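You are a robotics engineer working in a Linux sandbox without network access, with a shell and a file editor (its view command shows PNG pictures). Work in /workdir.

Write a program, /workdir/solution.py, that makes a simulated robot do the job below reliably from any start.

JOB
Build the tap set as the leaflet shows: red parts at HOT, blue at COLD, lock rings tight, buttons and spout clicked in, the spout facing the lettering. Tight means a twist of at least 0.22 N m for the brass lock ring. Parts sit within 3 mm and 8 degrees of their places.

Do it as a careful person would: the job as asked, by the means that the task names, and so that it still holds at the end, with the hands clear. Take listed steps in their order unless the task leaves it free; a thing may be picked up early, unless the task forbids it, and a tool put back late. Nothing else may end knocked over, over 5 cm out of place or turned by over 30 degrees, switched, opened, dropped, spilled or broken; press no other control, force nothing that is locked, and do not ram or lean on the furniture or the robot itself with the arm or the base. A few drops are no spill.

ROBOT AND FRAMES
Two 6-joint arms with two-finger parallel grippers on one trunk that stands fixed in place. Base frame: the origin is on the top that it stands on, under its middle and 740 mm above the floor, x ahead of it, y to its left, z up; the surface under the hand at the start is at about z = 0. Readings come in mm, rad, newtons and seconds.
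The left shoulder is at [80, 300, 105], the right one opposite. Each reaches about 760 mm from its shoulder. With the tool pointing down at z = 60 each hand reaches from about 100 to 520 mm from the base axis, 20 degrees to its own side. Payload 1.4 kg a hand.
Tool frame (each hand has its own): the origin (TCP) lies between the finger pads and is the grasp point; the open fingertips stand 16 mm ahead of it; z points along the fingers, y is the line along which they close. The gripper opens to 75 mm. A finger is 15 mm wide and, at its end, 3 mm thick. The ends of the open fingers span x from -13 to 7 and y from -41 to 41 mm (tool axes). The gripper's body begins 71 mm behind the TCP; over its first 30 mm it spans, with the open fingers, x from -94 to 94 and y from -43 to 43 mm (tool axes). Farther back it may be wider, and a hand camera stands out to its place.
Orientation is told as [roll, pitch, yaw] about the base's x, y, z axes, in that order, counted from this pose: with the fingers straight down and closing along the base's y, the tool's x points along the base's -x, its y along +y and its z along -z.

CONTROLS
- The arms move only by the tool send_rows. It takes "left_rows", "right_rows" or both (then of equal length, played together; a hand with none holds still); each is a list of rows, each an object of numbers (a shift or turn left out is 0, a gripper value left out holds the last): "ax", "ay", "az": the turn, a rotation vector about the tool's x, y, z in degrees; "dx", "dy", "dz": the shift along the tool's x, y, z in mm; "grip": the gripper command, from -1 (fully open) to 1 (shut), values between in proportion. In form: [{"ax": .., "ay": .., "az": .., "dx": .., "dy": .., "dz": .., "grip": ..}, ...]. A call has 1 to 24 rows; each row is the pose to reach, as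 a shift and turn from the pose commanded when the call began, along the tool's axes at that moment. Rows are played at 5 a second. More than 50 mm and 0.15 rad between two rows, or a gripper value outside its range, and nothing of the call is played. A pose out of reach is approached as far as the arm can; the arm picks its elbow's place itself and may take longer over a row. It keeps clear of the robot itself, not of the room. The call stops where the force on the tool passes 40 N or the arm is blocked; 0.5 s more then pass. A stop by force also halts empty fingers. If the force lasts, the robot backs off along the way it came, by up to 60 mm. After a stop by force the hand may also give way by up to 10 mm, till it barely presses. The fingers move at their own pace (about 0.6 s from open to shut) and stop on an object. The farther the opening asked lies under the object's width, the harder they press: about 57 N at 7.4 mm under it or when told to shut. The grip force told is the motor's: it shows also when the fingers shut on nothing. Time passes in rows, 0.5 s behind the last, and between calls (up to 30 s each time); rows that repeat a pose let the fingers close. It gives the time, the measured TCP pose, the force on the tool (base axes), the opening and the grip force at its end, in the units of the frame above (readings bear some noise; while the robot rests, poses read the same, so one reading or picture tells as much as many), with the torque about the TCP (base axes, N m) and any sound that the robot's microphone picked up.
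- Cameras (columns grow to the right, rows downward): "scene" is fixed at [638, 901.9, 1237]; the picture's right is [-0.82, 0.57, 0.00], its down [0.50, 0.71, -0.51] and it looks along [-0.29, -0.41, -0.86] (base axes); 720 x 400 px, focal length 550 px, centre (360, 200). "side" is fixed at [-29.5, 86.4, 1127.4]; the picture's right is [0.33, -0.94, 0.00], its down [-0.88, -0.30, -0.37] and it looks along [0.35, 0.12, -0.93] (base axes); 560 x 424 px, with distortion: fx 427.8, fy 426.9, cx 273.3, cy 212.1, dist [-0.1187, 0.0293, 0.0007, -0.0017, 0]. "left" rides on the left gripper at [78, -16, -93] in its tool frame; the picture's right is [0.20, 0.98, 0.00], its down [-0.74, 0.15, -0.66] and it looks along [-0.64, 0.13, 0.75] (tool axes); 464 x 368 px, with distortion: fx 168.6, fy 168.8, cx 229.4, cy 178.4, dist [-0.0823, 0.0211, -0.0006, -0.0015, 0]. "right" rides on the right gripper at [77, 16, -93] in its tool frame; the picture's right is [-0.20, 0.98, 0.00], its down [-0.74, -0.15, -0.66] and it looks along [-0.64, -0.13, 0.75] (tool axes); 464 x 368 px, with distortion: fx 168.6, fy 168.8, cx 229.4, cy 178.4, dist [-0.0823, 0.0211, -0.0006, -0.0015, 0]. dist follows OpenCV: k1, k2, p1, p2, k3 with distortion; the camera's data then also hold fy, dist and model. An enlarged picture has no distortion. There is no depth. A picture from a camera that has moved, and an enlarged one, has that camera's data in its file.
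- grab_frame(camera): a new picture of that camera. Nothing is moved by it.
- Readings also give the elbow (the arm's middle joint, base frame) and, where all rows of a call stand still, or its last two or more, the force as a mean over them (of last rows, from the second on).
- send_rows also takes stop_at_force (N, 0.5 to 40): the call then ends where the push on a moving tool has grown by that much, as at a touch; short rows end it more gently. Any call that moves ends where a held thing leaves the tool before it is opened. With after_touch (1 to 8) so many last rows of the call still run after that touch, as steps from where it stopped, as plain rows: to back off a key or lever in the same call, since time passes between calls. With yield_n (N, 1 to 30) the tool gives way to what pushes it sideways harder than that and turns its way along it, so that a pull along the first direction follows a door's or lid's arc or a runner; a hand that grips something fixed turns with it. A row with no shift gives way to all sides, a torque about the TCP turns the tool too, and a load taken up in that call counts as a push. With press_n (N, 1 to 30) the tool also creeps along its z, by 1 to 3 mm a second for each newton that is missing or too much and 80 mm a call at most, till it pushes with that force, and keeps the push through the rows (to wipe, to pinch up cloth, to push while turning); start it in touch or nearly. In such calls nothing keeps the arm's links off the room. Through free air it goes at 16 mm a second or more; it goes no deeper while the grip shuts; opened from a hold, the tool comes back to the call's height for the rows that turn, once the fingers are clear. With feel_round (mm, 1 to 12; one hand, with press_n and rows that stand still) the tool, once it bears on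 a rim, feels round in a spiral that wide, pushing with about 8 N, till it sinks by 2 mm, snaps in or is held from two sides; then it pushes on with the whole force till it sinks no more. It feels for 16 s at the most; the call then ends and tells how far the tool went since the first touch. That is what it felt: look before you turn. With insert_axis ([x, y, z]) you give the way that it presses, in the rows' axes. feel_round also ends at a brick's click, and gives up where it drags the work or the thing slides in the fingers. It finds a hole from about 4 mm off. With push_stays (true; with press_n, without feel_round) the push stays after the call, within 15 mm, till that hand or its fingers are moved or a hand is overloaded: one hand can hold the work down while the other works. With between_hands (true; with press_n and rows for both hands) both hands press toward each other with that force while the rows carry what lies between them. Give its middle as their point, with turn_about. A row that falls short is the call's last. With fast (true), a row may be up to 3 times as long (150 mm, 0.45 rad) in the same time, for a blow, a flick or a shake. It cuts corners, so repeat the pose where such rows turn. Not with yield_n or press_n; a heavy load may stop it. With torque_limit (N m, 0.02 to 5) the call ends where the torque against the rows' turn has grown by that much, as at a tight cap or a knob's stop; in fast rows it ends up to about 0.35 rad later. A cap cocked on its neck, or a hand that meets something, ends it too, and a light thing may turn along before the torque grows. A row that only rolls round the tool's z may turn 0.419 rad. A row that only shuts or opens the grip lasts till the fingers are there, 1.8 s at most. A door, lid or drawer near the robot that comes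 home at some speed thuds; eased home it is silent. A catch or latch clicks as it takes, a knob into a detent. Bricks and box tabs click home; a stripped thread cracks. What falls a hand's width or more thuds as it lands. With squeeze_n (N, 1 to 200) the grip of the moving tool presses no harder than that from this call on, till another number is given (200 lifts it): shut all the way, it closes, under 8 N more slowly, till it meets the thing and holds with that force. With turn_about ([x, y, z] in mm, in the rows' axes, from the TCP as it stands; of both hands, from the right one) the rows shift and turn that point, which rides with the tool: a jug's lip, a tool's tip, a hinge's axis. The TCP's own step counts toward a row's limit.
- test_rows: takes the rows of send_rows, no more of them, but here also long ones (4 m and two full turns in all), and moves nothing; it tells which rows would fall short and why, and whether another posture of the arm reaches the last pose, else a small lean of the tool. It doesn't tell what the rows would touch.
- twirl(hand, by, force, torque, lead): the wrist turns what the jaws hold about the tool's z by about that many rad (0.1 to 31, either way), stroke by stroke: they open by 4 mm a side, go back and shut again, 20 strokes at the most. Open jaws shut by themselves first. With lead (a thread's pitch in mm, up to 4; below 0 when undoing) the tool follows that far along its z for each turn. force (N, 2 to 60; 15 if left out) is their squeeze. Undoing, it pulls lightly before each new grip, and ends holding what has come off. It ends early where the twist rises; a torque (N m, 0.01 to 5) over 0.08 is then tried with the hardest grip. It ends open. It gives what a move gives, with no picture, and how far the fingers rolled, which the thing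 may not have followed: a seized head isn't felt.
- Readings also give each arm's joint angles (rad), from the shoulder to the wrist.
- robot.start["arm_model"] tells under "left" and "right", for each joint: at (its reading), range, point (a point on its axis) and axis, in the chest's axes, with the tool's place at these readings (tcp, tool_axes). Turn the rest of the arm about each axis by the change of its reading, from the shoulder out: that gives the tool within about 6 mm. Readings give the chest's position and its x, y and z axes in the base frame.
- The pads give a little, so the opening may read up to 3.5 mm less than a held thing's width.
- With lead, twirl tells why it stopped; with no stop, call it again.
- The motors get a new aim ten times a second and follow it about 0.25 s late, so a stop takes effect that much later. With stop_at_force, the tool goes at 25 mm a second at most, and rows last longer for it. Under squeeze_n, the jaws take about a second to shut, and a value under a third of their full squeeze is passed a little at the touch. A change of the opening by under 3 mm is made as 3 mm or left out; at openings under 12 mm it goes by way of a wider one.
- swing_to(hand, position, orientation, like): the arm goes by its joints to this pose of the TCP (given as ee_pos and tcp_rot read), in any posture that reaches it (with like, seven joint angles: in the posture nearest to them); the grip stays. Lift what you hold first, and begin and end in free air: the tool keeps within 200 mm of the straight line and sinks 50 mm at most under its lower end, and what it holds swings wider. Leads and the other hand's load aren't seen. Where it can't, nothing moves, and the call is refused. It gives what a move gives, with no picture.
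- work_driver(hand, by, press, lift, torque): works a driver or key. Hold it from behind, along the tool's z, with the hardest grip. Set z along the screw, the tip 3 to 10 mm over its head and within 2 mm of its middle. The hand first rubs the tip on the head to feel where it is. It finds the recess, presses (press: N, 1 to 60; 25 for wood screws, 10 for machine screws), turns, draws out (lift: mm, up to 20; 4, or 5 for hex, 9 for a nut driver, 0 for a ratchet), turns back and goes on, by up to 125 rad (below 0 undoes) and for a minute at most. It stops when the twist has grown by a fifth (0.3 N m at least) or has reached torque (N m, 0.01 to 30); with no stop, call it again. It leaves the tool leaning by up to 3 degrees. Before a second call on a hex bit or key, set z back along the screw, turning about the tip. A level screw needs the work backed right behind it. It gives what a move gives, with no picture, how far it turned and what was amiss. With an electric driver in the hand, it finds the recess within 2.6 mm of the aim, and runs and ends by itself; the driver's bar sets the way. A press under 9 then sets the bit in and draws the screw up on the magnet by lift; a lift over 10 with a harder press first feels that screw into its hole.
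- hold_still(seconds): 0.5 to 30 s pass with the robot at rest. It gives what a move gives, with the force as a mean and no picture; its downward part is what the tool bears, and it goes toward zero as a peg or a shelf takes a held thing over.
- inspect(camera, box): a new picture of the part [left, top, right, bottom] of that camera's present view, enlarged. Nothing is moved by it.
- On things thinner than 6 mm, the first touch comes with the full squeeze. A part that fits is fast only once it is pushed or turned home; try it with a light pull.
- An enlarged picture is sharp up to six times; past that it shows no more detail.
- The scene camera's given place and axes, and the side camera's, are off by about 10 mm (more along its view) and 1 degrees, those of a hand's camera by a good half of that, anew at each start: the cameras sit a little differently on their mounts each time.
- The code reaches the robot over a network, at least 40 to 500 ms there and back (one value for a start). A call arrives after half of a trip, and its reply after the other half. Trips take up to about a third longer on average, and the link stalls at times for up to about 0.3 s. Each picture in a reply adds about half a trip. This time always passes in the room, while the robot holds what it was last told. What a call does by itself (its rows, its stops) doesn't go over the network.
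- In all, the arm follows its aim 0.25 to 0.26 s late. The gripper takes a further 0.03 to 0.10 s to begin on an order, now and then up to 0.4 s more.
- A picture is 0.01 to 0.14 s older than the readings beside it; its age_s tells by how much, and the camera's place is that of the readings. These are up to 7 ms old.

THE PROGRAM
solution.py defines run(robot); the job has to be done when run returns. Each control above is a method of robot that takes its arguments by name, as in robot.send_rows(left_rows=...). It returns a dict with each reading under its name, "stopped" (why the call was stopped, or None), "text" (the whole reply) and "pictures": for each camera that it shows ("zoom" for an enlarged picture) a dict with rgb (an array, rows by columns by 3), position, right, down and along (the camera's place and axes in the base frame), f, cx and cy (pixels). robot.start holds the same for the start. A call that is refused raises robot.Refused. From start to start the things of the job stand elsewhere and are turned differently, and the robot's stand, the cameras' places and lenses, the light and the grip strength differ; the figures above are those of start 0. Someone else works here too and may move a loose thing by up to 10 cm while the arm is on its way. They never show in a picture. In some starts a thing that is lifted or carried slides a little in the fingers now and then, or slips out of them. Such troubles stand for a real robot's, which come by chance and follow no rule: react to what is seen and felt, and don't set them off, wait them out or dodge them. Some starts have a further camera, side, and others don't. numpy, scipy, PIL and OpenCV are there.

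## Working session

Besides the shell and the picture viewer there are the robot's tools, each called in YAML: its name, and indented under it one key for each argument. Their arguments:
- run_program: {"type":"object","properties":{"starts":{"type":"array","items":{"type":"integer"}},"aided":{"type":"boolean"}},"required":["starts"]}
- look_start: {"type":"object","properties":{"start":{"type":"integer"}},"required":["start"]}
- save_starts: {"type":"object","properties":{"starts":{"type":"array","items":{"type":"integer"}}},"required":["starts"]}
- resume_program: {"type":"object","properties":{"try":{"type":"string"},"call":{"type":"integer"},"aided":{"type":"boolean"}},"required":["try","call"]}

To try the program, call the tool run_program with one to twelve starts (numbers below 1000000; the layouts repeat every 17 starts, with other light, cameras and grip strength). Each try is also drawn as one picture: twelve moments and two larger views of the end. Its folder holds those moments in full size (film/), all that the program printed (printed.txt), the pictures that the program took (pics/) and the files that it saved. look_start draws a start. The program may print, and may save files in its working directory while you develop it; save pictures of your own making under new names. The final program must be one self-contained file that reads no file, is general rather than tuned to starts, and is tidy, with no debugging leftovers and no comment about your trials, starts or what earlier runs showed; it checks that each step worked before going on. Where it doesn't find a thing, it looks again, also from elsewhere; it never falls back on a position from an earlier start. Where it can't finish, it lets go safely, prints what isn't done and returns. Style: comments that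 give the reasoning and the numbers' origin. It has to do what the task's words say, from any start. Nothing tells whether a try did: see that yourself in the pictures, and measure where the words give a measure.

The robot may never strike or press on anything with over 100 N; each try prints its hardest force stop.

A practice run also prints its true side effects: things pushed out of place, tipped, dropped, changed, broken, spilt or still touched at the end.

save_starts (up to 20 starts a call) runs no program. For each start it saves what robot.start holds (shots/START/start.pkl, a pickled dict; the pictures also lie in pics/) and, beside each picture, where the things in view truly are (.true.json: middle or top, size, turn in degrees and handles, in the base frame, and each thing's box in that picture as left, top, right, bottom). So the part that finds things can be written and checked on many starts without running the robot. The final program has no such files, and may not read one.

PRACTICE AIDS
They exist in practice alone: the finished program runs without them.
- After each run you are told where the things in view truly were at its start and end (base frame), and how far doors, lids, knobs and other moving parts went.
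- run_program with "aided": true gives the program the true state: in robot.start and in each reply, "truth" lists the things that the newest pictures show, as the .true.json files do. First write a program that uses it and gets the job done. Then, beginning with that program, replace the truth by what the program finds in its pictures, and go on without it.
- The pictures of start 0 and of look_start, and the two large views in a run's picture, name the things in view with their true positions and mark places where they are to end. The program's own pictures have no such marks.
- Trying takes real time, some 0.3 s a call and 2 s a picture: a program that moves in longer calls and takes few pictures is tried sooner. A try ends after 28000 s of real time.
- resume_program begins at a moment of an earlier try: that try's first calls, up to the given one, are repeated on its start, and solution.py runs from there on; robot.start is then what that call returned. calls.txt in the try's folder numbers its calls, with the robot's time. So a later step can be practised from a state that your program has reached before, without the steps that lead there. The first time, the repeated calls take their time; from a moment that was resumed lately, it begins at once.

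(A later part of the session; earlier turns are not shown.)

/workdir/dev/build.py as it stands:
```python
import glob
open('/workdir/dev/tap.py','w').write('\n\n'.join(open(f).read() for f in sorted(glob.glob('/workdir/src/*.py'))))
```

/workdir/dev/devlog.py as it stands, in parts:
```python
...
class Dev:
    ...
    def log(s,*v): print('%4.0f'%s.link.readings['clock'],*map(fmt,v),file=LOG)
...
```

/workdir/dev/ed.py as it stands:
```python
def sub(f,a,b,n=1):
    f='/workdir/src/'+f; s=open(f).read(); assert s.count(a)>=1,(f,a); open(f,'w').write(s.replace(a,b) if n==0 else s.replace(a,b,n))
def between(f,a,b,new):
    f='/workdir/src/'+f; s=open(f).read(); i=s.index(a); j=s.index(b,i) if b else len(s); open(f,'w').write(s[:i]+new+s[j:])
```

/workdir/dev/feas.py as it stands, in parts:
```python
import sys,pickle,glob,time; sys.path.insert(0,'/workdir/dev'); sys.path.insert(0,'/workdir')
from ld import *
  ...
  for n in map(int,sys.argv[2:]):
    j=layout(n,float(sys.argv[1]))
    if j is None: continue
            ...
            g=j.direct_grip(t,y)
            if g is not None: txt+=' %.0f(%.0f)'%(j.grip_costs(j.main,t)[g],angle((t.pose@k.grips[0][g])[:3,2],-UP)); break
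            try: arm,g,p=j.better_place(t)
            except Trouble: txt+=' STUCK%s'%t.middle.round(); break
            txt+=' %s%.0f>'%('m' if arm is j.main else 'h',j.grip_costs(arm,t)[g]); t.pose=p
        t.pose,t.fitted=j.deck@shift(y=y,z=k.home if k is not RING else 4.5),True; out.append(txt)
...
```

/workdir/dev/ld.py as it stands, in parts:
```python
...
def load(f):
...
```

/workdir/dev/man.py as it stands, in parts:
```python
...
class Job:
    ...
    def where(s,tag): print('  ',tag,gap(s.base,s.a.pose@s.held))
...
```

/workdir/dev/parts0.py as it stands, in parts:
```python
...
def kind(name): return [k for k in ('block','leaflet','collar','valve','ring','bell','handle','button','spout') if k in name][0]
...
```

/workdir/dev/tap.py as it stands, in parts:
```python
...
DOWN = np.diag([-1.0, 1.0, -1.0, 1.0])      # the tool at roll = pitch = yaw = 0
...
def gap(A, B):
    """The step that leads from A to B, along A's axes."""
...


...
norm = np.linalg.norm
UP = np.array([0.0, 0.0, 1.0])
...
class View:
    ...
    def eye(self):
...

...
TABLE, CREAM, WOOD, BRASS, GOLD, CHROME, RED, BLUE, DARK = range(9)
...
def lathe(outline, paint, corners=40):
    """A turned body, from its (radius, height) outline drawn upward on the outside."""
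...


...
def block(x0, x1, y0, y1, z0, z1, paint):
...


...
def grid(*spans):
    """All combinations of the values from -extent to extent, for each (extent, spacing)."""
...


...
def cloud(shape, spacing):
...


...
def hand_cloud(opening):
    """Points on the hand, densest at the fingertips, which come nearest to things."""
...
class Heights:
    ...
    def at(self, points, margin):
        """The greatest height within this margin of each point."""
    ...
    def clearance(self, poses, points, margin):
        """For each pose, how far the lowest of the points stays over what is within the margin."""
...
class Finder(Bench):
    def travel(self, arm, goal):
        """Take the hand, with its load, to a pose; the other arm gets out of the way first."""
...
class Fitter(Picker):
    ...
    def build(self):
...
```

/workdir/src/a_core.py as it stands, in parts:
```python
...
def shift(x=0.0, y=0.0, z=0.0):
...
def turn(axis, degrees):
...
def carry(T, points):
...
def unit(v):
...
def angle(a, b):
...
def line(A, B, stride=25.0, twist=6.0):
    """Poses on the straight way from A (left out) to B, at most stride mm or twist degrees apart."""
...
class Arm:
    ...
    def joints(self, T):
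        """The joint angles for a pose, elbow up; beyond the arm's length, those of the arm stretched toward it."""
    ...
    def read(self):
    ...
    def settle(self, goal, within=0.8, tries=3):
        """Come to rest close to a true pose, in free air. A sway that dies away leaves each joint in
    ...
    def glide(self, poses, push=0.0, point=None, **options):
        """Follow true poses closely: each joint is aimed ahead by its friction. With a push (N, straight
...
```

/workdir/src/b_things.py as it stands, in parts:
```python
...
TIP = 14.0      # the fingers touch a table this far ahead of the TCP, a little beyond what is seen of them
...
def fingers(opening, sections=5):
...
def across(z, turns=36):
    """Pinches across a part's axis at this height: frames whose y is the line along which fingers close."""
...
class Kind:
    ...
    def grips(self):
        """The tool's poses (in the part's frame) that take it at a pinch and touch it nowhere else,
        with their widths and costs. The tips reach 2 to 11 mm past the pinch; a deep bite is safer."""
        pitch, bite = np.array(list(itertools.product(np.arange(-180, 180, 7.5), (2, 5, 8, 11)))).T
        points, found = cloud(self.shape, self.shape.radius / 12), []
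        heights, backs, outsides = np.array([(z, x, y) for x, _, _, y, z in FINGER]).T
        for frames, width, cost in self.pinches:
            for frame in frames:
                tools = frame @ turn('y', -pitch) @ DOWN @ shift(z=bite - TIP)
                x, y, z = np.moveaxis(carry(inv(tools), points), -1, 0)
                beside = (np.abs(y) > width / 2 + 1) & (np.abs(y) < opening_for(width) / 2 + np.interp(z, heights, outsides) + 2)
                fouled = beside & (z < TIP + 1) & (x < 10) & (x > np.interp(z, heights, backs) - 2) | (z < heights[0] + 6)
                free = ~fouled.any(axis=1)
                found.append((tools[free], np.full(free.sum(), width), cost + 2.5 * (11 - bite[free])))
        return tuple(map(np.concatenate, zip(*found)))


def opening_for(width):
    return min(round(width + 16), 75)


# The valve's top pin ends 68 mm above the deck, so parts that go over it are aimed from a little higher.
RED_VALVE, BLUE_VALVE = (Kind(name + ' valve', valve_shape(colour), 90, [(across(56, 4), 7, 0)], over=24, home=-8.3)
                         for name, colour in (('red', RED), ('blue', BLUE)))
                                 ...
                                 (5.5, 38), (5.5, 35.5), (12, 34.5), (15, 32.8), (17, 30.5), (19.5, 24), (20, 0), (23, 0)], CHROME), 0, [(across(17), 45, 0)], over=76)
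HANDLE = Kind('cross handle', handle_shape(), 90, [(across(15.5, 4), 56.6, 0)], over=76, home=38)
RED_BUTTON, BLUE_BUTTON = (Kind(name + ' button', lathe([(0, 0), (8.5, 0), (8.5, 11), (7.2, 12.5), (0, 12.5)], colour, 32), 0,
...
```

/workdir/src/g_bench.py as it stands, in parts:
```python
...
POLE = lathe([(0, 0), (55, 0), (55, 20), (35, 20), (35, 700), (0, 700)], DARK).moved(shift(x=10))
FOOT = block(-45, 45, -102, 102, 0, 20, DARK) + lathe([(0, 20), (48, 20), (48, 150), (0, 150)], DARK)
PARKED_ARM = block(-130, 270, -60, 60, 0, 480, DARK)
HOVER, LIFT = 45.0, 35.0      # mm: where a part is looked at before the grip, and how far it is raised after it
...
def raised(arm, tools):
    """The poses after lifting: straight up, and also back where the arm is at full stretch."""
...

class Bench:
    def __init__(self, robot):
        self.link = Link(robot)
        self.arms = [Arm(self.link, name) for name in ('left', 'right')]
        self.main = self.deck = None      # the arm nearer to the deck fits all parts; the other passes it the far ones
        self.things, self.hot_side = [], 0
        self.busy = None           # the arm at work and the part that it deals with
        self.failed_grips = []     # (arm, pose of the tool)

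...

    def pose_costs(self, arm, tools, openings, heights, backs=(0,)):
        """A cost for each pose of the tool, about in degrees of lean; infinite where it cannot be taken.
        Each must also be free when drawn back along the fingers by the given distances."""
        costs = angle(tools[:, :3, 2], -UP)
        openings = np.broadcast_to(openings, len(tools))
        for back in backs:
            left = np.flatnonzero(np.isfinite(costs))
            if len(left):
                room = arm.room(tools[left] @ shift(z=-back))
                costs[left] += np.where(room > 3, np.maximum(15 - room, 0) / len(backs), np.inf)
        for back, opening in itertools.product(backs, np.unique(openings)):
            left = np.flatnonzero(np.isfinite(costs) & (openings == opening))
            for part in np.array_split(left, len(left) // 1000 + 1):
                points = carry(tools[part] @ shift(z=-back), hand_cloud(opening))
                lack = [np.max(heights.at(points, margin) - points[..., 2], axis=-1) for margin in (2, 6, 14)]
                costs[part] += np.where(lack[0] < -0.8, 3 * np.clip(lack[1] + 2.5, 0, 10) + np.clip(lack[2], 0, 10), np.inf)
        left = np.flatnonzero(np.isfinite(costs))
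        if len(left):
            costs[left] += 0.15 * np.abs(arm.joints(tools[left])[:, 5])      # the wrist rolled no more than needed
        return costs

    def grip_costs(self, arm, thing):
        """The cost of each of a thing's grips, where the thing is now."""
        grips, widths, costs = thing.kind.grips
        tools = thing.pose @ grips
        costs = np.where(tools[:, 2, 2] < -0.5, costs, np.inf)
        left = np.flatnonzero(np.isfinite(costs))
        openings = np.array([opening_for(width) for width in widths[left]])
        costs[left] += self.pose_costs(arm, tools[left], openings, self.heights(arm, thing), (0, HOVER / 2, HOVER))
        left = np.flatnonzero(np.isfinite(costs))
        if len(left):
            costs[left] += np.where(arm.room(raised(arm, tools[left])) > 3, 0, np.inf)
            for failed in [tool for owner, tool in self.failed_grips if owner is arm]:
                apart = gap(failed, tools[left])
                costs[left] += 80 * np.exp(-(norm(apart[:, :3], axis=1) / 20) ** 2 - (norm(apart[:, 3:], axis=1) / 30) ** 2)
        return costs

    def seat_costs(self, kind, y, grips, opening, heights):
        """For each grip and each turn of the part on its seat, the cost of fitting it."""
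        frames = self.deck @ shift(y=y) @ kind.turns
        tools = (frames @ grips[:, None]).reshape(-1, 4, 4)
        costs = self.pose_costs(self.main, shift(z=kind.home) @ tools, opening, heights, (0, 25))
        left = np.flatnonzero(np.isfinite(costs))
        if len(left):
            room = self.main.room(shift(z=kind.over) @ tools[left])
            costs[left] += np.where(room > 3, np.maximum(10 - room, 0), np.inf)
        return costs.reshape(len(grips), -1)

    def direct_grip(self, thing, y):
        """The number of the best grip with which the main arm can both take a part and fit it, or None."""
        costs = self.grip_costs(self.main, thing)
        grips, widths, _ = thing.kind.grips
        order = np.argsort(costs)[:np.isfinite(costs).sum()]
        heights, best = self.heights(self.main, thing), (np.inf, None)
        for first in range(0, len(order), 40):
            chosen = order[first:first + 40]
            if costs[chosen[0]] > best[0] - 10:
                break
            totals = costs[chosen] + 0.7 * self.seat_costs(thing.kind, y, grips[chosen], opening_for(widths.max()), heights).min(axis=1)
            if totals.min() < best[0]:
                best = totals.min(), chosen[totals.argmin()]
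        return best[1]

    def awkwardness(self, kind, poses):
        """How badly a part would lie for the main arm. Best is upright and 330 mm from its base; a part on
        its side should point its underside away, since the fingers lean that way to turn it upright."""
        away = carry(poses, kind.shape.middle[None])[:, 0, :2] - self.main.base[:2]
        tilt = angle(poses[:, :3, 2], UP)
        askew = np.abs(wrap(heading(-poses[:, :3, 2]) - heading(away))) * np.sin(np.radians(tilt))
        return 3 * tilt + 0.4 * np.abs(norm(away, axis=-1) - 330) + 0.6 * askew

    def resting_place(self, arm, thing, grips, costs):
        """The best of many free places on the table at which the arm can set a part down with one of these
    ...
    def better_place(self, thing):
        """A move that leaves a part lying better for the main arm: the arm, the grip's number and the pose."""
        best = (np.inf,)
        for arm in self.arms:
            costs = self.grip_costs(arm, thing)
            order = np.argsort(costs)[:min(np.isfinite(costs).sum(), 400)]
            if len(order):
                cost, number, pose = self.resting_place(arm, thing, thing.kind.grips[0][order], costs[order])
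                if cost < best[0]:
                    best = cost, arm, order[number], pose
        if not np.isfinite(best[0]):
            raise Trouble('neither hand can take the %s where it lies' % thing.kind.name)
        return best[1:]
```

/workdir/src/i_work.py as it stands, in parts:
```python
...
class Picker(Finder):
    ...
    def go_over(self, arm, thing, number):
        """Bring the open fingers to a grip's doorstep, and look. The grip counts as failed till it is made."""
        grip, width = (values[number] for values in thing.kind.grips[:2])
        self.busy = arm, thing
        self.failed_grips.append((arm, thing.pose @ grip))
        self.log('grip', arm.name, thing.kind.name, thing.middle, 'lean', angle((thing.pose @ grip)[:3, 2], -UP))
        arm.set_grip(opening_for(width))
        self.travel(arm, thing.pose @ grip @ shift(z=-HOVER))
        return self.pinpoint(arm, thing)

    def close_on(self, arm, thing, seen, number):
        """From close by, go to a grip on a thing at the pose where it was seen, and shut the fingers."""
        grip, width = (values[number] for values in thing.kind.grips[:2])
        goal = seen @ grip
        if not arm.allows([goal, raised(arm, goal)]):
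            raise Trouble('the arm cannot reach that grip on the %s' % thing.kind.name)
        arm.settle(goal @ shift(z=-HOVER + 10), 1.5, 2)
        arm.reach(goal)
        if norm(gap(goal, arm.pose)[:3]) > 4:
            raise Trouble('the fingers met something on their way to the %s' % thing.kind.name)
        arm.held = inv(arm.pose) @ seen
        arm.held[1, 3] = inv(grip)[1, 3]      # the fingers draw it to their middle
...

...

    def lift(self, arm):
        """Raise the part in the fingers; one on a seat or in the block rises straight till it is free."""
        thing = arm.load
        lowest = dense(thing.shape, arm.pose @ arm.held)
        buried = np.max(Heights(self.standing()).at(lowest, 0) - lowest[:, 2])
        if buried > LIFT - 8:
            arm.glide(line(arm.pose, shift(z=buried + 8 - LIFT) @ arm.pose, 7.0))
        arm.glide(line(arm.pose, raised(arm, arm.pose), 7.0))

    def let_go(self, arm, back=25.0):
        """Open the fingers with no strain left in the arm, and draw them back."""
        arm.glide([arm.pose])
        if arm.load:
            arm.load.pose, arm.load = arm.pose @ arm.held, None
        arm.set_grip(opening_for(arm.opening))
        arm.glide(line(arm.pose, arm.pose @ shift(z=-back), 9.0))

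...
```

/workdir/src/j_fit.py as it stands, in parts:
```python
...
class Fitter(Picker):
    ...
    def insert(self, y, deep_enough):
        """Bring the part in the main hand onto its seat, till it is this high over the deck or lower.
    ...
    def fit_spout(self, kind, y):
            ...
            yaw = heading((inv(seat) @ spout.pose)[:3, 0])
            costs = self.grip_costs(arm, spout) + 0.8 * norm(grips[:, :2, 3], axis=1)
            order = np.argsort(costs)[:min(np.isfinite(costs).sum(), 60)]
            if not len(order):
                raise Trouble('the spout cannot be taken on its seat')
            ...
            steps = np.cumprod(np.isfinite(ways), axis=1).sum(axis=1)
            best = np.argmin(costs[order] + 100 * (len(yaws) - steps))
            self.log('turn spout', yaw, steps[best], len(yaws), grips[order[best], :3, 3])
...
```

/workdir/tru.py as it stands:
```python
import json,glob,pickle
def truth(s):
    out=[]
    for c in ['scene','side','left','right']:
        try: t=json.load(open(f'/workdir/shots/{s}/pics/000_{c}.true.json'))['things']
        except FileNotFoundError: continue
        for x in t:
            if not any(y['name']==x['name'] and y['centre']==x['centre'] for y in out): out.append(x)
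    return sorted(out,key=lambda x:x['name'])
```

View /workdir/view/a.png

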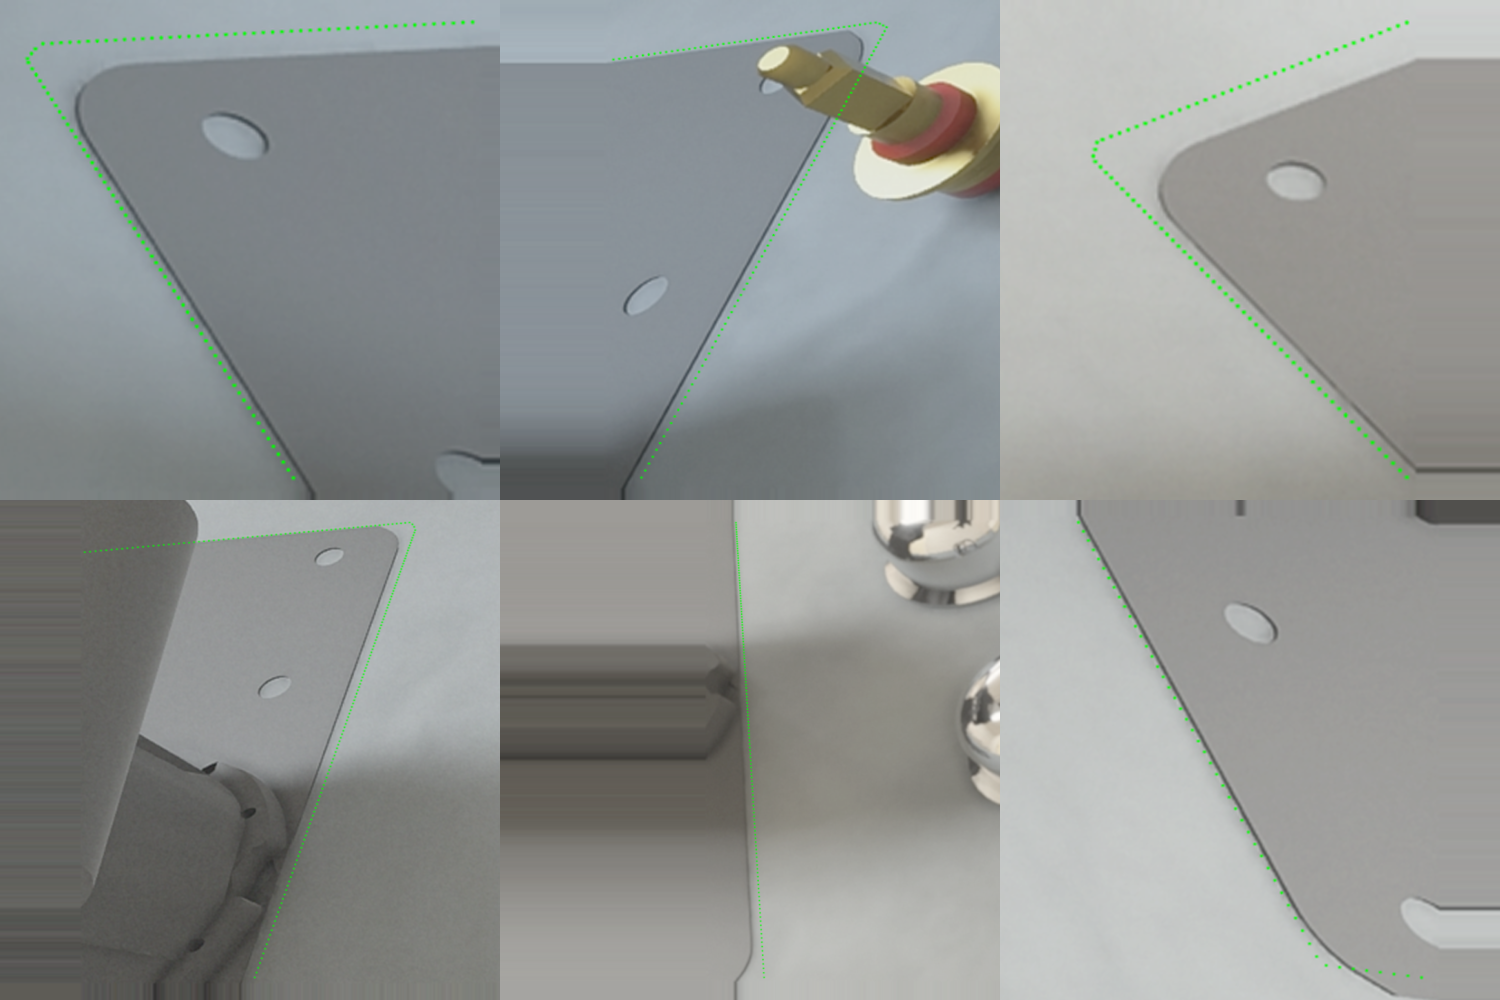

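```bash
cd /workdir && cat > /tmp/e3.py <<'E'
import sys; sys.path.insert(0,'/workdir/dev')
from ed import *
sub('g_bench.py',"FOOT = block(-45, 45, -102, 102, 0, 20, DARK) + lathe([(0, 20), (48, 20), (48, 150), (0, 150)], DARK)",
 "FOOT = block(-38, 38, -102, 102, 0, 4, DARK) + lathe([(0, 4), (46, 4), (46, 150), (0, 150)], DARK)")
sub('g_bench.py','''class Bench:''','''def backed(arm, tools, distance):
    """The poses after drawing the open fingers off a part: along themselves, or upward where the arm would
    fold up too far. Either way runs along the pads."""
    ways = np.array([tools[..., 2, :3] * 0 - UP, unit(tools[..., 2, :3] * [1, 0, 1])])
    along, upward = arm.room(tools @ shift(*np.moveaxis(HOVER * ways, -1, 0)))
    way = np.where(((along < 12) & (upward > along + 2))[..., None], ways[1], ways[0])
    return tools @ shift(*np.moveaxis(np.multiply.outer(distance, way), -1, 0))


class Bench:''')
between('g_bench.py',"    def pose_costs(","    def seat_costs(",'''    def pose_costs(self, arm, tools, openings, heights, backs=(0,)):
        """A cost for each pose of the tool, about in degrees of lean; infinite where it cannot be taken.
        Each must also be free when the fingers are drawn off by the given distances."""
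        costs = angle(tools[:, :3, 2], -UP) + 0.15 * np.abs(arm.joints(tools)[:, 5])      # little roll of the wrist
        openings = np.broadcast_to(openings, len(tools))
        for poses in backed(arm, tools, backs):
            room = arm.room(poses)
            costs += np.where(room > 3, np.maximum(15 - room, 0) / len(backs), np.inf)
            for opening in np.unique(openings):
                left = np.flatnonzero(np.isfinite(costs) & (openings == opening))
                for part in np.array_split(left, len(left) // 1000 + 1):
                    points = carry(poses[part], hand_cloud(opening))
                    lack = [np.max(heights.at(points, margin) - points[..., 2], axis=-1) for margin in (2, 6, 14)]
                    costs[part] += np.where(lack[0] < -0.8, 3 * np.clip(lack[1] + 2.5, 0, 10) + np.clip(lack[2], 0, 10), np.inf)
        return costs

    def best_grips(self, arm, thing, extra=0.0):
        """The numbers of a thing's grips that this arm can make where the thing is now, and their costs, best
        first. They are tried in the order of their own costs (plus the extra ones) till there are enough."""
        grips, widths, own = thing.kind.grips
        tools, own, heights = thing.pose @ grips, own + extra, self.heights(arm, thing)
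        leans = angle(tools[:, :3, 2], -UP)
        order, costs = np.argsort(own + leans), np.full(len(own), np.inf)
        order = order[leans[order] < 61]
        for part in np.array_split(order, len(order) // 1500 + 1):
            if np.sum(costs < own[part[0]] + leans[part[0]] + 25) > 500:
                break
            costs[part] = own[part] + self.pose_costs(arm, tools[part], opening_for(widths[part]), heights, (0, HOVER / 2, HOVER))
            costs[part] += np.where(arm.room(raised(arm, tools[part])) > 3, 0, np.inf)
            for failed in [tool for owner, tool in self.failed_grips if owner is arm]:
                apart = gap(failed, tools[part])
                costs[part] += 80 * np.exp(-(norm(apart[:, :3], axis=1) / 20) ** 2 - (norm(apart[:, 3:], axis=1) / 30) ** 2)
        order = np.argsort(costs)[:np.isfinite(costs).sum()]
        return order, costs[order]

''')
between('g_bench.py',"        costs = self.grip_costs(self.main, thing)\n","    def awkwardness(",'''        numbers, costs = self.best_grips(self.main, thing)
        grips, widths, _ = thing.kind.grips
        heights, best = self.heights(self.main, thing), (np.inf, None)
        for first in range(0, min(len(numbers), 1200), 40):
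            if costs[first] > best[0] - 10:
                break
            chosen = numbers[first:first + 40]
            totals = costs[first:first + 40] + 0.7 * self.seat_costs(thing.kind, y, grips[chosen], opening_for(widths.max()), heights).min(axis=1)
            if totals.min() < best[0]:
                best = totals.min(), chosen[totals.argmin()]
        return best[1]

''')
between('g_bench.py',"            costs = self.grip_costs(arm, thing)\n","        if not np.isfinite(best[0])",'''            numbers, costs = (values[:500] for values in self.best_grips(arm, thing))
            if len(numbers):
                cost, k, pose = self.resting_place(arm, thing, thing.kind.grips[0][numbers], costs)
                if cost < best[0]:
                    best = cost, arm, numbers[k], pose
''')
sub('b_things.py',"    return min(round(width + 16), 75)","    return np.minimum(np.round(width + 16), 75)")
between('b_things.py','        """The tool\'s poses (in the part','        points, found','''        """The tool's poses (in the part's frame) that take it at a pinch and touch it nowhere else, with their
        widths and costs. The tips reach 2 to 11 mm past the pinch and may be 4 mm off its middle, to get at a
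        part that is hemmed in; a deep bite in the middle is safest."""
        pitch, bite, aside = np.array(list(itertools.product(np.arange(-180, 180, 7.5), (2, 5, 8, 11), (-4, 0, 4)))).T
''')
sub('b_things.py',"tools = frame @ turn('y', -pitch) @ DOWN @ shift(z=bite - TIP)","tools = frame @ turn('y', -pitch) @ DOWN @ shift(x=aside, z=bite - TIP)")
sub('b_things.py',"cost + 2.5 * (11 - bite[free])))","(cost + 2.5 * (11 - bite) + 7 * np.abs(aside))[free]))")
sub('b_things.py',"[(across(56, 4), 7, 0)]","[(across(56, 4), 7, 0), (across(61, 4), 7, 20)]")
sub('i_work.py',"self.travel(arm, thing.pose @ grip @ shift(z=-HOVER))","self.travel(arm, backed(arm, thing.pose @ grip, HOVER))")
sub('i_work.py',"arm.settle(goal @ shift(z=-HOVER + 10), 1.5, 2)","arm.settle(backed(arm, goal, HOVER - 10), 1.5, 2)")
sub('i_work.py',"arm.glide(line(arm.pose, arm.pose @ shift(z=-back), 9.0))","arm.glide(line(arm.pose, backed(arm, arm.pose, back), 9.0))")
between('i_work.py',"    def lift(self","    def let_go(",'''    def lift(self, arm):
        """Raise the part in the fingers. One that reaches under the deck is first slid out; one on a seat or in
        the block, which no short slide frees, rises straight till it is free."""
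        heights, points = self.heights(arm), carry(arm.pose @ arm.held, cloud(arm.load.shape, arm.load.shape.radius / 15))
        buried = -heights.clearance(np.eye(4), points, 2)
        if buried > 12:
            slides = shift(*grid((24, 3), (24, 3), (0, 1)).T) @ shift(z=2)
            free = (heights.clearance(slides, points, 6) > -8) & (heights.clearance(slides @ arm.pose, hand_cloud(round(arm.opening)), 2) > -3)
            free &= arm.room(slides @ arm.pose) > 2
            if free.any():
                arm.glide(line(arm.pose, min(slides[free], key=norm) @ arm.pose, 4.0))
            elif buried > LIFT - 8:
                arm.glide(line(arm.pose, shift(z=buried + 8 - LIFT) @ arm.pose, 7.0))
        arm.glide(line(arm.pose, raised(arm, arm.pose), 7.0))

''')
sub('j_fit.py',"""            costs = self.grip_costs(arm, spout) + 0.8 * norm(grips[:, :2, 3], axis=1)
            order = np.argsort(costs)[:min(np.isfinite(costs).sum(), 60)]
""","""            order, costs = (values[:60] for values in self.best_grips(arm, spout, 0.8 * norm(grips[:, :2, 3], axis=1)))
""")
sub('j_fit.py',"np.argmin(costs[order] + 100","np.argmin(costs + 100")
E
python3 /tmp/e3.py; python3 dev/build.py
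python3 - <<'E'
s=open('/workdir/dev/feas.py').read()
s=s.replace("j.grip_costs(j.main,t)[g]","gc(j,j.main,t,g)").replace("j.grip_costs(arm,t)[g]","gc(j,arm,t,g)").replace("STEPS=","def gc(j,a,t,g):\n    n,c=j.best_grips(a,t); return c[n==g][0]\nSTEPS=",1)
open('/workdir/dev/feas.py','w').write(s)
E
(python3 dev/feas.py 0 0 2 3 5 7 & python3 dev/feas.py 0 10 11 12 14 15; wait)
```

```text
0 [290. 199.] red valv: 3(0)|blue val: 3(0)|lock rin: 13(0)|lock rin: 17(0)|bell cov: 106(23)|bell cov: 9(8)|cross ha: 5(0)|cross ha: 47(30)|red butt: 111(15)|blue but: 15(0)|collar: 59(30)|spout: 30(12) 15s
10 [ 339. -199.] red valv: h9> 3(0)|blue val: 50(0)|lock rin: h23> 12(0)|lock rin: h22> 12(0)|bell cov: 28(8)|bell cov: 6(0)|cross ha: 9(8)|cross ha: 11(8)|red butt: 37(0)|blue but: 15(0)|collar: 21(0)|spout: 43(19) 23s
2 [ 341. -297.] red valv: 12(0)|blue val: 41(38)|lock rin: 12(0)|lock rin: 65(30)|bell cov: 86(0)|bell cov: 0(0)|cross ha: 2(0)|cross ha: 10(8)|red butt: 16(0)|blue but: 20(0)|collar: 62(30)|spout: 56(36) 12s
11 [ 340. -298.] red valv: 32(23)|blue val: 4(0)|lock rin: 23(8)|lock rin: 12(0)|bell cov: 30(23)|bell cov: 0(0)|cross ha: 10(0)|cross ha: 73(45)|red butt: 15(0)|blue but: 180(30)|collar: 19(0)|spout: 63(51) 12s
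3 [339. 249.] red valv: 51(0)|blue val: 10(0)|lock rin: 23(8)|lock rin: 12(0)|bell cov: 7(0)|bell cov: 0(0)|cross ha: 27(23)|cross ha: 87(45)|red butt: 15(0)|blue but: 23(0)|collar: 19(0)|spout: 61(36) 12s
5 [ 339. -299.] red valv: 5(0)|blue val: 45(0)|lock rin: 24(8)|lock rin: 13(0)|bell cov: 22(0)|bell cov: 13(0)|cross ha: 15(0)|cross ha: 27(23)|red butt: 15(0)|blue but: 121(30)|collar: 67(30)|spout: 19(11) 11s
12 [ 339. -200.] red valv: 33(23)|blue val: 4(0)|lock rin: h32> 12(0)|lock rin: h25> 12(0)|bell cov: 1(0)|bell cov: 1(0)|cross ha: 10(8)|cross ha: 19(15)|red butt: 24(8)|blue but: 23(0)|collar: 18(0)|spout: h44> 28(18) 19s
7 [ 339. -199.] red valv: 82(60)|blue val: 21(0)|lock rin: 33(0)|lock rin: 71(38)|bell cov: 1(0)|bell cov: 7(0)|cross ha: 11(8)|cross ha: 4(0)|red butt: 21(0)|blue but: 15(0)|collar: h26> 18(0)|spout: h53> 64(35) 16s
14 [ 340. -199.] red valv: 43(38)|blue val: 62(60)|lock rin: h13> 23(8)|lock rin: h24> 12(0)|bell cov: 50(0)|bell cov: 8(0)|cross ha: 12(8)|cross ha: 0(0)|red butt: 24(8)|blue but: 19(0)|collar: h25> 18(0)|spout: 35(25) 15s
15 [ 241. -199.] red valv: h13> 81(8)|blue val: 11(0)|lock rin: 77(15)|lock rin: h20> 31(0)|bell cov: 0(0)|bell cov: 0(0)|cross ha: STUCK[ 322. -260.   11.]|cross ha: 3(0)|red butt: 16(0)|blue but: 84(23)|collar: 40(15)|spout: 13(7) 9s
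```

```bash
cd /workdir && python3 - <<'E'
import sys; sys.path.insert(0,'/workdir/dev')
from ed import *
sub('b_things.py',"[(across(15.5, 4), 56.6, 0)]","[(across(15.5, 4), 56.6, 0), (turn('z', 45) @ across(15.5, 4), 33.4, 20)]")
E
python3 dev/build.py; sed -i 's/j=layout(n,float(sys.argv\[1\]))/j=layout(n%17,float(sys.argv[1]),n)/' dev/feas.py; (python3 dev/feas.py 2 0 17 34 5 22 39 & python3 dev/feas.py 2 11 28 45 15 32 49; wait)
cat > solution.py <<'E'
import sys; sys.path.insert(0,'/workdir/dev')
from devlog import *
class J(Dev,Fitter): pass
@guarded
def run(robot):
    j=J(robot); j.build()
    j.log('END',time.process_time()); print('DONE')
E
```

```text
0 [290. 199.] red valv: 3(0)|blue val: 3(0)|lock rin: 13(0)|lock rin: 17(0)|bell cov: 109(23)|bell cov: 9(8)|cross ha: 5(0)|cross ha: 47(30)|red butt: 119(30)|blue but: 15(0)|collar: 58(30)|spout: 30(12) 14s
11 [ 340. -298.] red valv: 32(23)|blue val: 4(0)|lock rin: 23(8)|lock rin: 12(0)|bell cov: 30(23)|bell cov: 0(0)|cross ha: 10(0)|cross ha: 73(45)|red butt: 15(0)|blue but: STUCK[ 268. -319.    6.]|collar: 19(0)|spout: 63(51) 15s
17 [290. 199.] red valv: 4(0)|blue val: 3(0)|lock rin: 13(0)|lock rin: 17(0)|bell cov: 122(30)|bell cov: 9(8)|cross ha: 5(0)|cross ha: 47(30)|red butt: 82(15)|blue but: 16(0)|collar: 58(30)|spout: 30(12) 12s
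28 [ 340. -298.] red valv: 32(23)|blue val: 4(0)|lock rin: 23(8)|lock rin: 12(0)|bell cov: 30(23)|bell cov: 0(0)|cross ha: 10(0)|cross ha: 73(45)|red butt: 15(0)|blue but: 133(23)|collar: 19(0)|spout: 63(51) 12s
34 [290. 199.] red valv: 3(0)|blue val: 3(0)|lock rin: 13(0)|lock rin: 18(0)|bell cov: 133(23)|bell cov: 9(8)|cross ha: 5(0)|cross ha: 47(30)|red butt: 122(30)|blue but: 15(0)|collar: 59(30)|spout: 30(12) 12s
45 [ 340. -298.] red valv: 32(23)|blue val: 4(0)|lock rin: 23(8)|lock rin: 12(0)|bell cov: 30(23)|bell cov: 0(0)|cross ha: 10(0)|cross ha: 73(45)|red butt: 15(0)|blue but: 181(30)|collar: 19(0)|spout: 63(51) 13s
5 [ 339. -299.] red valv: 5(0)|blue val: 45(0)|lock rin: 23(8)|lock rin: 13(0)|bell cov: 22(0)|bell cov: 13(0)|cross ha: 15(0)|cross ha: 27(23)|red butt: 17(0)|blue but: 97(30)|collar: 63(30)|spout: 18(11) 12s
15 [ 241. -199.] red valv: h20> 16(15)|blue val: 11(0)|lock rin: 85(23)|lock rin: h26> 29(0)|bell cov: 0(0)|bell cov: 0(0)|cross ha: 64(15)|cross ha: 3(0)|red butt: 16(0)|blue but: 73(23)|collar: 40(15)|spout: 13(7) 17s
22 [ 339. -299.] red valv: 5(0)|blue val: 45(0)|lock rin: 24(8)|lock rin: 12(0)|bell cov: 22(0)|bell cov: 13(0)|cross ha: 15(0)|cross ha: 27(23)|red butt: 17(0)|blue but: 97(30)|collar: 63(30)|spout: 19(11) 12s
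39 [ 339. -299.] red valv: 5(0)|blue val: 45(0)|lock rin: 24(8)|lock rin: 13(0)|bell cov: 22(0)|bell cov: 13(0)|cross ha: 15(0)|cross ha: 27(23)|red butt: 17(0)|blue but: 121(30)|collar: 66(30)|spout: 19(11) 11s
32 [ 241. -199.] red valv: h21> 19(8)|blue val: 11(0)|lock rin: 85(23)|lock rin: h23> 27(0)|bell cov: 0(0)|bell cov: 0(0)|cross ha: 81(15)|cross ha: 3(0)|red butt: 16(0)|blue but: 95(15)|collar: 40(15)|spout: 13(7) 17s
49 [ 241. -199.] red valv: h14> 19(15)|blue val: 11(0)|lock rin: 62(0)|lock rin: h20> 29(0)|bell cov: 0(0)|bell cov: 0(0)|cross ha: 81(15)|cross ha: 3(0)|red butt: 16(0)|blue but: 95(15)|collar: 42(15)|spout: 13(7) 10s
```

```bash
cd /workdir && sed -i 's/(46, 4), (46, 150)/(38, 4), (38, 150)/' src/g_bench.py && python3 dev/build.py; (python3 dev/feas.py 2 11 28 45 & python3 dev/feas.py 2 62 79 96; wait) | grep -o "blue but[^|]*"
cat > dev/lg.sh <<'E'
#!/bin/bash
# lg.sh run [starts]: short account of each try
r=$1; shift
for d in $(ls -d /workdir/runs/${r}_start* | sort -t t -k3 -n); do s=${d##*start}; [ -n "$1" ] && [[ ! " $* " =~ " $s " ]] && continue
echo "== $s"; grep -E "TROUBLE|>> |Error|END|move to|turn spout" $d/log.txt | grep -v -E "torque grew|'heard': 'snap'" | cut -c1-220 | head -${N:-14}; done
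E
chmod +x dev/lg.sh
```

```text
blue but: 103(30)
blue but: STUCK[ 268. -319.    6.]
blue but: 192(38)
blue but: 103(30)
blue but: 103(30)
blue but: 121(30)
```

run_program:
  starts: [0,5,7,11,15,2]

```text
start 0: the program ran to its end; ended at 819 s after 453 calls; force stops 0; side effects: none; picture: runs/028_start0/film.png
truly, at the start (base frame, mm): red valve middle [408.0, 296.0, 38.0], turned -75.0 degrees; silver bell cover middle [196.0, 299.0, 19.0], turned 8.0 degrees; gold cross handle middle [221.0, -167.0, 11.0], turned -112.0 degrees; blue valve middle [121.0, 463.0, 38.0], turned 43.0 degrees; silver bell cover middle [314.0, -90.0, 19.0], turned 147.0 degrees; gold cross handle middle [223.0, -69.0, 11.0], turned -10.0 degrees; gold spout collar middle [613.0, 480.0, 7.0], turned 3.0 degrees; brass lock ring middle [361.0, 613.0, 8.0], turned 37.0 degrees; red button middle [118.0, 378.0, 6.0], turned 78.0 degrees; brass lock ring middle [233.0, 543.0, 8.0], turned -80.0 degrees; blue button middle [121.0, 122.0, 6.0], turned -175.0 degrees; silver spout middle [406.0, 413.0, 14.0], turned 96.0 degrees; valve block middle [294.0, 455.0, 13.0], turned -90.0 degrees; tap set leaflet middle [560.0, 102.0, 133.0], turned -88.0 degrees
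truly, at the end (base frame, mm): red valve middle [289.0, 300.0, 86.0], turned -91.0 degrees; silver bell cover middle [196.0, 299.0, 19.0], turned 8.0 degrees; gold cross handle middle [221.0, -167.0, 11.0], turned -112.0 degrees; blue valve middle [289.0, 100.0, 86.0], turned -1.0 degrees; silver bell cover middle [314.0, -90.0, 19.0], turned 147.0 degrees; gold cross handle middle [223.0, -69.0, 11.0], turned -10.0 degrees; gold spout collar middle [613.0, 480.0, 7.0], turned 3.0 degrees; brass lock ring middle [289.0, 100.0, 69.0], turned -65.0 degrees; red button middle [118.0, 378.0, 6.0], turned 78.0 degrees; brass lock ring middle [289.0, 300.0, 69.0], turned -150.0 degrees; blue button middle [121.0, 122.0, 6.0], turned -175.0 degrees; silver spout middle [406.0, 413.0, 14.0], turned 96.0 degrees; valve block middle [294.0, 455.0, 13.0], turned -90.0 degrees; tap set leaflet middle [560.0, 102.0, 133.0], turned -88.0 degrees
bell cover: the left arm stopped: out of reach; trying again
bell cover: the left arm stopped: out of reach; trying again
bell cover: the left arm stopped: out of reach; trying again
bell cover: the left arm stopped: out of reach; trying again
bell cover: the left arm stopped: out of reach; trying again
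bell cover: the left arm stopped: out of reach; trying again
CRASH

start 5: the program ran to its end; ended at 2885 s after 2377 calls; force stops 0; side effects: none; picture: runs/028_start5/film.png
truly, at the start (base frame, mm): red valve middle [218.0, -254.0, 38.0], turned 57.0 degrees; silver bell cover middle [461.0, -582.0, 19.0], turned -175.0 degrees; gold cross handle middle [427.0, -686.0, 11.0], turned 18.0 degrees; blue valve middle [272.0, -299.0, 38.0], turned 105.0 degrees; silver bell cover middle [295.0, -681.0, 19.0], turned 1.0 degrees; gold cross handle middle [119.0, -426.0, 11.0], turned 139.0 degrees; gold spout collar middle [491.0, 47.0, 7.0], turned 152.0 degrees; brass lock ring middle [121.0, 89.0, 8.0], turned 89.0 degrees; red button middle [209.0, -193.0, 6.0], turned -142.0 degrees; brass lock ring middle [292.0, 103.0, 8.0], turned -18.0 degrees; blue button middle [266.0, -226.0, 6.0], turned -48.0 degrees; silver spout middle [361.0, -78.0, 72.0], turned -10.0 degrees; tap set leaflet middle [609.0, -268.0, 133.0], turned -69.0 degrees; valve block middle [304.0, -27.0, 13.0], turned -100.0 degrees
truly, at the end (base frame, mm): red valve middle [339.0, -200.0, 86.0], turned 2.0 degrees; silver bell cover middle [339.0, -200.0, 75.0], turned -118.0 degrees; gold cross handle middle [339.0, -400.0, 105.0], turned 90.0 degrees; silver bell cover middle [338.0, -400.0, 75.0], turned 7.0 degrees; gold cross handle middle [339.0, -200.0, 105.0], turned 90.0 degrees; gold spout collar middle [491.0, 47.0, 7.0], turned 152.0 degrees; brass lock ring middle [339.0, -400.0, 69.0], turned -26.0 degrees; red button middle [339.0, -200.0, 122.0], turned 179.0 degrees; brass lock ring middle [339.0, -200.0, 69.0], turned -75.0 degrees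; blue button middle [266.0, -226.0, 6.0], turned -48.0 degrees; silver spout middle [325.0, -30.0, 71.0], turned -6.0 degrees; valve block middle [264.0, 11.0, 13.0], turned -92.0 degrees
cross handle: the right arm stopped: out of reach; trying again
cross handle: the right arm stopped: out of reach; trying again
red button: the red button does not sit at its place; trying again
red button: no loose red button is found; trying again
red button: no loose red button is found; trying again
red button: no loose red button is found; trying again
red button: no loose red button is found; trying again
red button: no loose red button is found; trying again
CRASH

start 7: the program ran to its end; ended at 2082 s after 1218 calls; force stops 0; side effects: none; picture: runs/028_start7/film.png
truly, at the start (base frame, mm): red valve middle [66.0, 52.0, 38.0], turned -21.0 degrees; silver bell cover middle [126.0, -414.0, 19.0], turned 122.0 degrees; gold cross handle middle [334.0, -548.0, 11.0], turned 21.0 degrees; blue valve middle [406.0, -97.0, 38.0], turned -8.0 degrees; silver bell cover middle [307.0, -425.0, 19.0], turned 89.0 degrees; gold cross handle middle [173.0, -558.0, 11.0], turned -122.0 degrees; gold spout collar middle [458.0, 190.0, 7.0], turned -56.0 degrees; brass lock ring middle [136.0, 197.0, 8.0], turned 158.0 degrees; red button middle [234.0, -130.0, 6.0], turned 33.0 degrees; brass lock ring middle [264.0, 146.0, 8.0], turned 131.0 degrees; blue button middle [172.0, -178.0, 6.0], turned 95.0 degrees; silver spout middle [435.0, 53.0, 31.0], turned 35.0 degrees; tap set leaflet middle [578.0, -172.0, 133.0], turned -88.0 degrees; valve block middle [344.0, 55.0, 13.0], turned -91.0 degrees
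truly, at the end (base frame, mm): red valve middle [339.0, -100.0, 86.0], turned -177.0 degrees; silver bell cover middle [339.0, -300.0, 75.0], turned 77.0 degrees; gold cross handle middle [339.0, -100.0, 105.0], turned 90.0 degrees; blue valve middle [338.0, -300.0, 86.0], turned -3.0 degrees; silver bell cover middle [338.0, -100.0, 75.0], turned 143.0 degrees; gold cross handle middle [339.0, -300.0, 105.0], turned 180.0 degrees; gold spout collar middle [339.0, -200.0, 63.0], turned -145.0 degrees; brass lock ring middle [339.0, -300.0, 69.0], turned 55.0 degrees; red button middle [339.0, -100.0, 122.0], turned -18.0 degrees; brass lock ring middle [339.0, -100.0, 69.0], turned 57.0 degrees; blue button middle [338.0, -300.0, 122.0], turned 66.0 degrees; silver spout middle [302.0, -200.0, 116.0], turned -91.0 degrees; valve block middle [343.0, 50.0, 13.0], turned -93.0 degrees; tap set leaflet middle [583.0, -173.0, 133.0], turned -89.0 degrees
blue button: the arm cannot reach that grip on the blue button; trying again
spout: the spout is not seen in the fingers; trying again
spout: the spout does not sit at its place; trying again
spout: no loose spout is found; trying again
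spout: no loose spout is found; trying again
spout: no loose spout is found; trying again
spout: no loose spout is found; trying again
CRASH

start 11: the program ran to its end; ended at 983 s after 581 calls; force stops 0; side effects: none; picture: runs/028_start11/film.png
truly, at the start (base frame, mm): red valve middle [133.0, -234.0, 38.0], turned -38.0 degrees; silver bell cover middle [183.0, -586.0, 19.0], turned -167.0 degrees; gold cross handle middle [502.0, -705.0, 11.0], turned 87.0 degrees; blue valve middle [191.0, -16.0, 38.0], turned -179.0 degrees; silver bell cover middle [522.0, -559.0, 19.0], turned 139.0 degrees; gold cross handle middle [135.0, -414.0, 11.0], turned 25.0 degrees; gold spout collar middle [205.0, 70.0, 7.0], turned -13.0 degrees; brass lock ring middle [111.0, 47.0, 8.0], turned 85.0 degrees; red button middle [175.0, -174.0, 6.0], turned 10.0 degrees; brass lock ring middle [356.0, 40.0, 8.0], turned 118.0 degrees; blue button middle [268.0, -322.0, 6.0], turned -102.0 degrees; silver spout middle [441.0, -70.0, 27.0], turned 10.0 degrees; tap set leaflet middle [623.0, -239.0, 133.0], turned -90.0 degrees; valve block middle [356.0, -66.0, 13.0], turned -95.0 degrees
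truly, at the end (base frame, mm): red valve middle [339.0, -200.0, 86.0], turned 178.0 degrees; silver bell cover middle [339.0, -400.0, 75.0], turned -122.0 degrees; gold cross handle middle [339.0, -400.0, 105.0], turned 90.0 degrees; blue valve middle [339.0, -400.0, 86.0], turned 90.0 degrees; silver bell cover middle [339.0, -200.0, 75.0], turned -175.0 degrees; gold cross handle middle [339.0, -200.0, 105.0], turned 0.0 degrees; gold spout collar middle [205.0, 70.0, 7.0], turned -13.0 degrees; brass lock ring middle [339.0, -400.0, 69.0], turned -37.0 degrees; red button middle [339.0, -200.0, 122.0], turned -18.0 degrees; brass lock ring middle [339.0, -200.0, 69.0], turned 41.0 degrees; blue button middle [268.0, -322.0, 6.0], turned -102.0 degrees; silver spout middle [441.0, -70.0, 27.0], turned 10.0 degrees; valve block middle [356.0, -66.0, 13.0], turned -95.0 degrees; tap set leaflet middle [623.0, -239.0, 133.0], turned -90.0 degrees
red valve: the arm cannot reach that grip on the red valve; trying again
cross handle: the right arm stopped: out of reach; trying again
cross handle: the arm cannot reach that grip on the cross handle; trying again
blue button: neither hand can take the blue button where it lies; trying again
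blue button: neither hand can take the blue button where it lies; trying again
blue button: neither hand can take the blue button where it lies; trying again
blue button: neither hand can take the blue button where it lies; trying again
blue button: neither hand can take the blue button where it lies; trying again
blue button: neither hand can take the blue button where it lies; trying again
CRASH

start 15: the program ran to its end; ended at 1507 s after 1065 calls; force stops 0; side effects: none; picture: runs/028_start15/film.png
truly, at the start (base frame, mm): red valve middle [218.0, 205.0, 38.0], turned 20.0 degrees; silver bell cover middle [217.0, -433.0, 19.0], turned 169.0 degrees; gold cross handle middle [87.0, -626.0, 11.0], turned -61.0 degrees; blue valve middle [9.0, -122.0, 38.0], turned 21.0 degrees; silver bell cover middle [244.0, -559.0, 19.0], turned 166.0 degrees; gold cross handle middle [322.0, -260.0, 11.0], turned -133.0 degrees; gold spout collar middle [378.0, 91.0, 7.0], turned 115.0 degrees; brass lock ring middle [-19.0, 207.0, 8.0], turned 46.0 degrees; red button middle [122.0, -127.0, 6.0], turned 16.0 degrees; brass lock ring middle [162.0, 180.0, 8.0], turned 62.0 degrees; blue button middle [159.0, -238.0, 6.0], turned 140.0 degrees; silver spout middle [262.0, -9.0, 72.0], turned -2.0 degrees; tap set leaflet middle [518.0, -198.0, 133.0], turned -95.0 degrees; valve block middle [199.0, 33.0, 13.0], turned -92.0 degrees
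truly, at the end (base frame, mm): red valve middle [239.0, -100.0, 86.0], turned 89.0 degrees; silver bell cover middle [239.0, -100.0, 75.0], turned -88.0 degrees; gold cross handle middle [239.0, -300.0, 105.0], turned 0.0 degrees; blue valve middle [239.0, -300.0, 86.0], turned -1.0 degrees; silver bell cover middle [239.0, -300.0, 75.0], turned -130.0 degrees; gold cross handle middle [240.0, -100.0, 105.0], turned 180.0 degrees; gold spout collar middle [378.0, 91.0, 7.0], turned 115.0 degrees; brass lock ring middle [239.0, -300.0, 69.0], turned -84.0 degrees; red button middle [239.0, -100.0, 122.0], turned -5.0 degrees; brass lock ring middle [239.0, -100.0, 69.0], turned 7.0 degrees; blue button middle [159.0, -238.0, 6.0], turned 140.0 degrees; silver spout middle [264.0, -7.0, 71.0], turned -7.0 degrees; valve block middle [205.0, 25.0, 13.0], turned -84.0 degrees; tap set leaflet middle [523.0, -199.0, 133.0], turned -95.0 degrees
lock ring: the lock ring is not where it was; trying again
blue button: the right arm stopped: out of reach; trying again
blue button: the arm cannot reach that grip on the blue button; trying again
blue button: the arm cannot reach that grip on the blue button; trying again
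blue button: the arm cannot reach that grip on the blue button; trying again
blue button: the right arm stopped: out of reach; trying again
blue button: the right arm stopped: out of reach; trying again
CRASH

start 2: the program ran to its end; ended at 1049 s after 679 calls; force stops 0; side effects: none; picture: runs/028_start2/film.png
truly, at the start (base frame, mm): red valve middle [414.0, -231.0, 38.0], turned 102.0 degrees; silver bell cover middle [412.0, -366.0, 19.0], turned 167.0 degrees; gold cross handle middle [357.0, -628.0, 11.0], turned -65.0 degrees; blue valve middle [547.0, -23.0, 38.0], turned 53.0 degrees; silver bell cover middle [209.0, -473.0, 19.0], turned -22.0 degrees; gold cross handle middle [325.0, -510.0, 11.0], turned 129.0 degrees; gold spout collar middle [439.0, 106.0, 7.0], turned 33.0 degrees; brass lock ring middle [158.0, 73.0, 8.0], turned 178.0 degrees; red button middle [121.0, -145.0, 6.0], turned -156.0 degrees; brass lock ring middle [329.0, 184.0, 8.0], turned -18.0 degrees; blue button middle [182.0, -374.0, 6.0], turned 32.0 degrees; silver spout middle [348.0, -60.0, 25.0], turned -60.0 degrees; valve block middle [252.0, -11.0, 13.0], turned -86.0 degrees; tap set leaflet middle [591.0, -320.0, 133.0], turned -91.0 degrees
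truly, at the end (base frame, mm): red valve middle [339.0, -200.0, 86.0], turned 90.0 degrees; silver bell cover middle [339.0, -200.0, 75.0], turned 131.0 degrees; gold cross handle middle [339.0, -399.0, 105.0], turned 0.0 degrees; blue valve middle [338.0, -400.0, 86.0], turned 1.0 degrees; silver bell cover middle [339.0, -400.0, 75.0], turned 14.0 degrees; gold cross handle middle [339.0, -199.0, 105.0], turned 91.0 degrees; gold spout collar middle [339.0, -300.0, 63.0], turned 20.0 degrees; brass lock ring middle [339.0, -200.0, 69.0], turned 94.0 degrees; red button middle [339.0, -200.0, 122.0], turned -45.0 degrees; brass lock ring middle [339.0, -400.0, 69.0], turned -148.0 degrees; blue button middle [338.0, -400.0, 122.0], turned -16.0 degrees; silver spout middle [302.0, -300.0, 116.0], turned -90.0 degrees; tap set leaflet middle [591.0, -320.0, 133.0], turned -91.0 degrees; valve block middle [251.0, -11.0, 13.0], turned -86.0 degrees
red button: the arm cannot reach that grip on the red button; trying again
DONE
```

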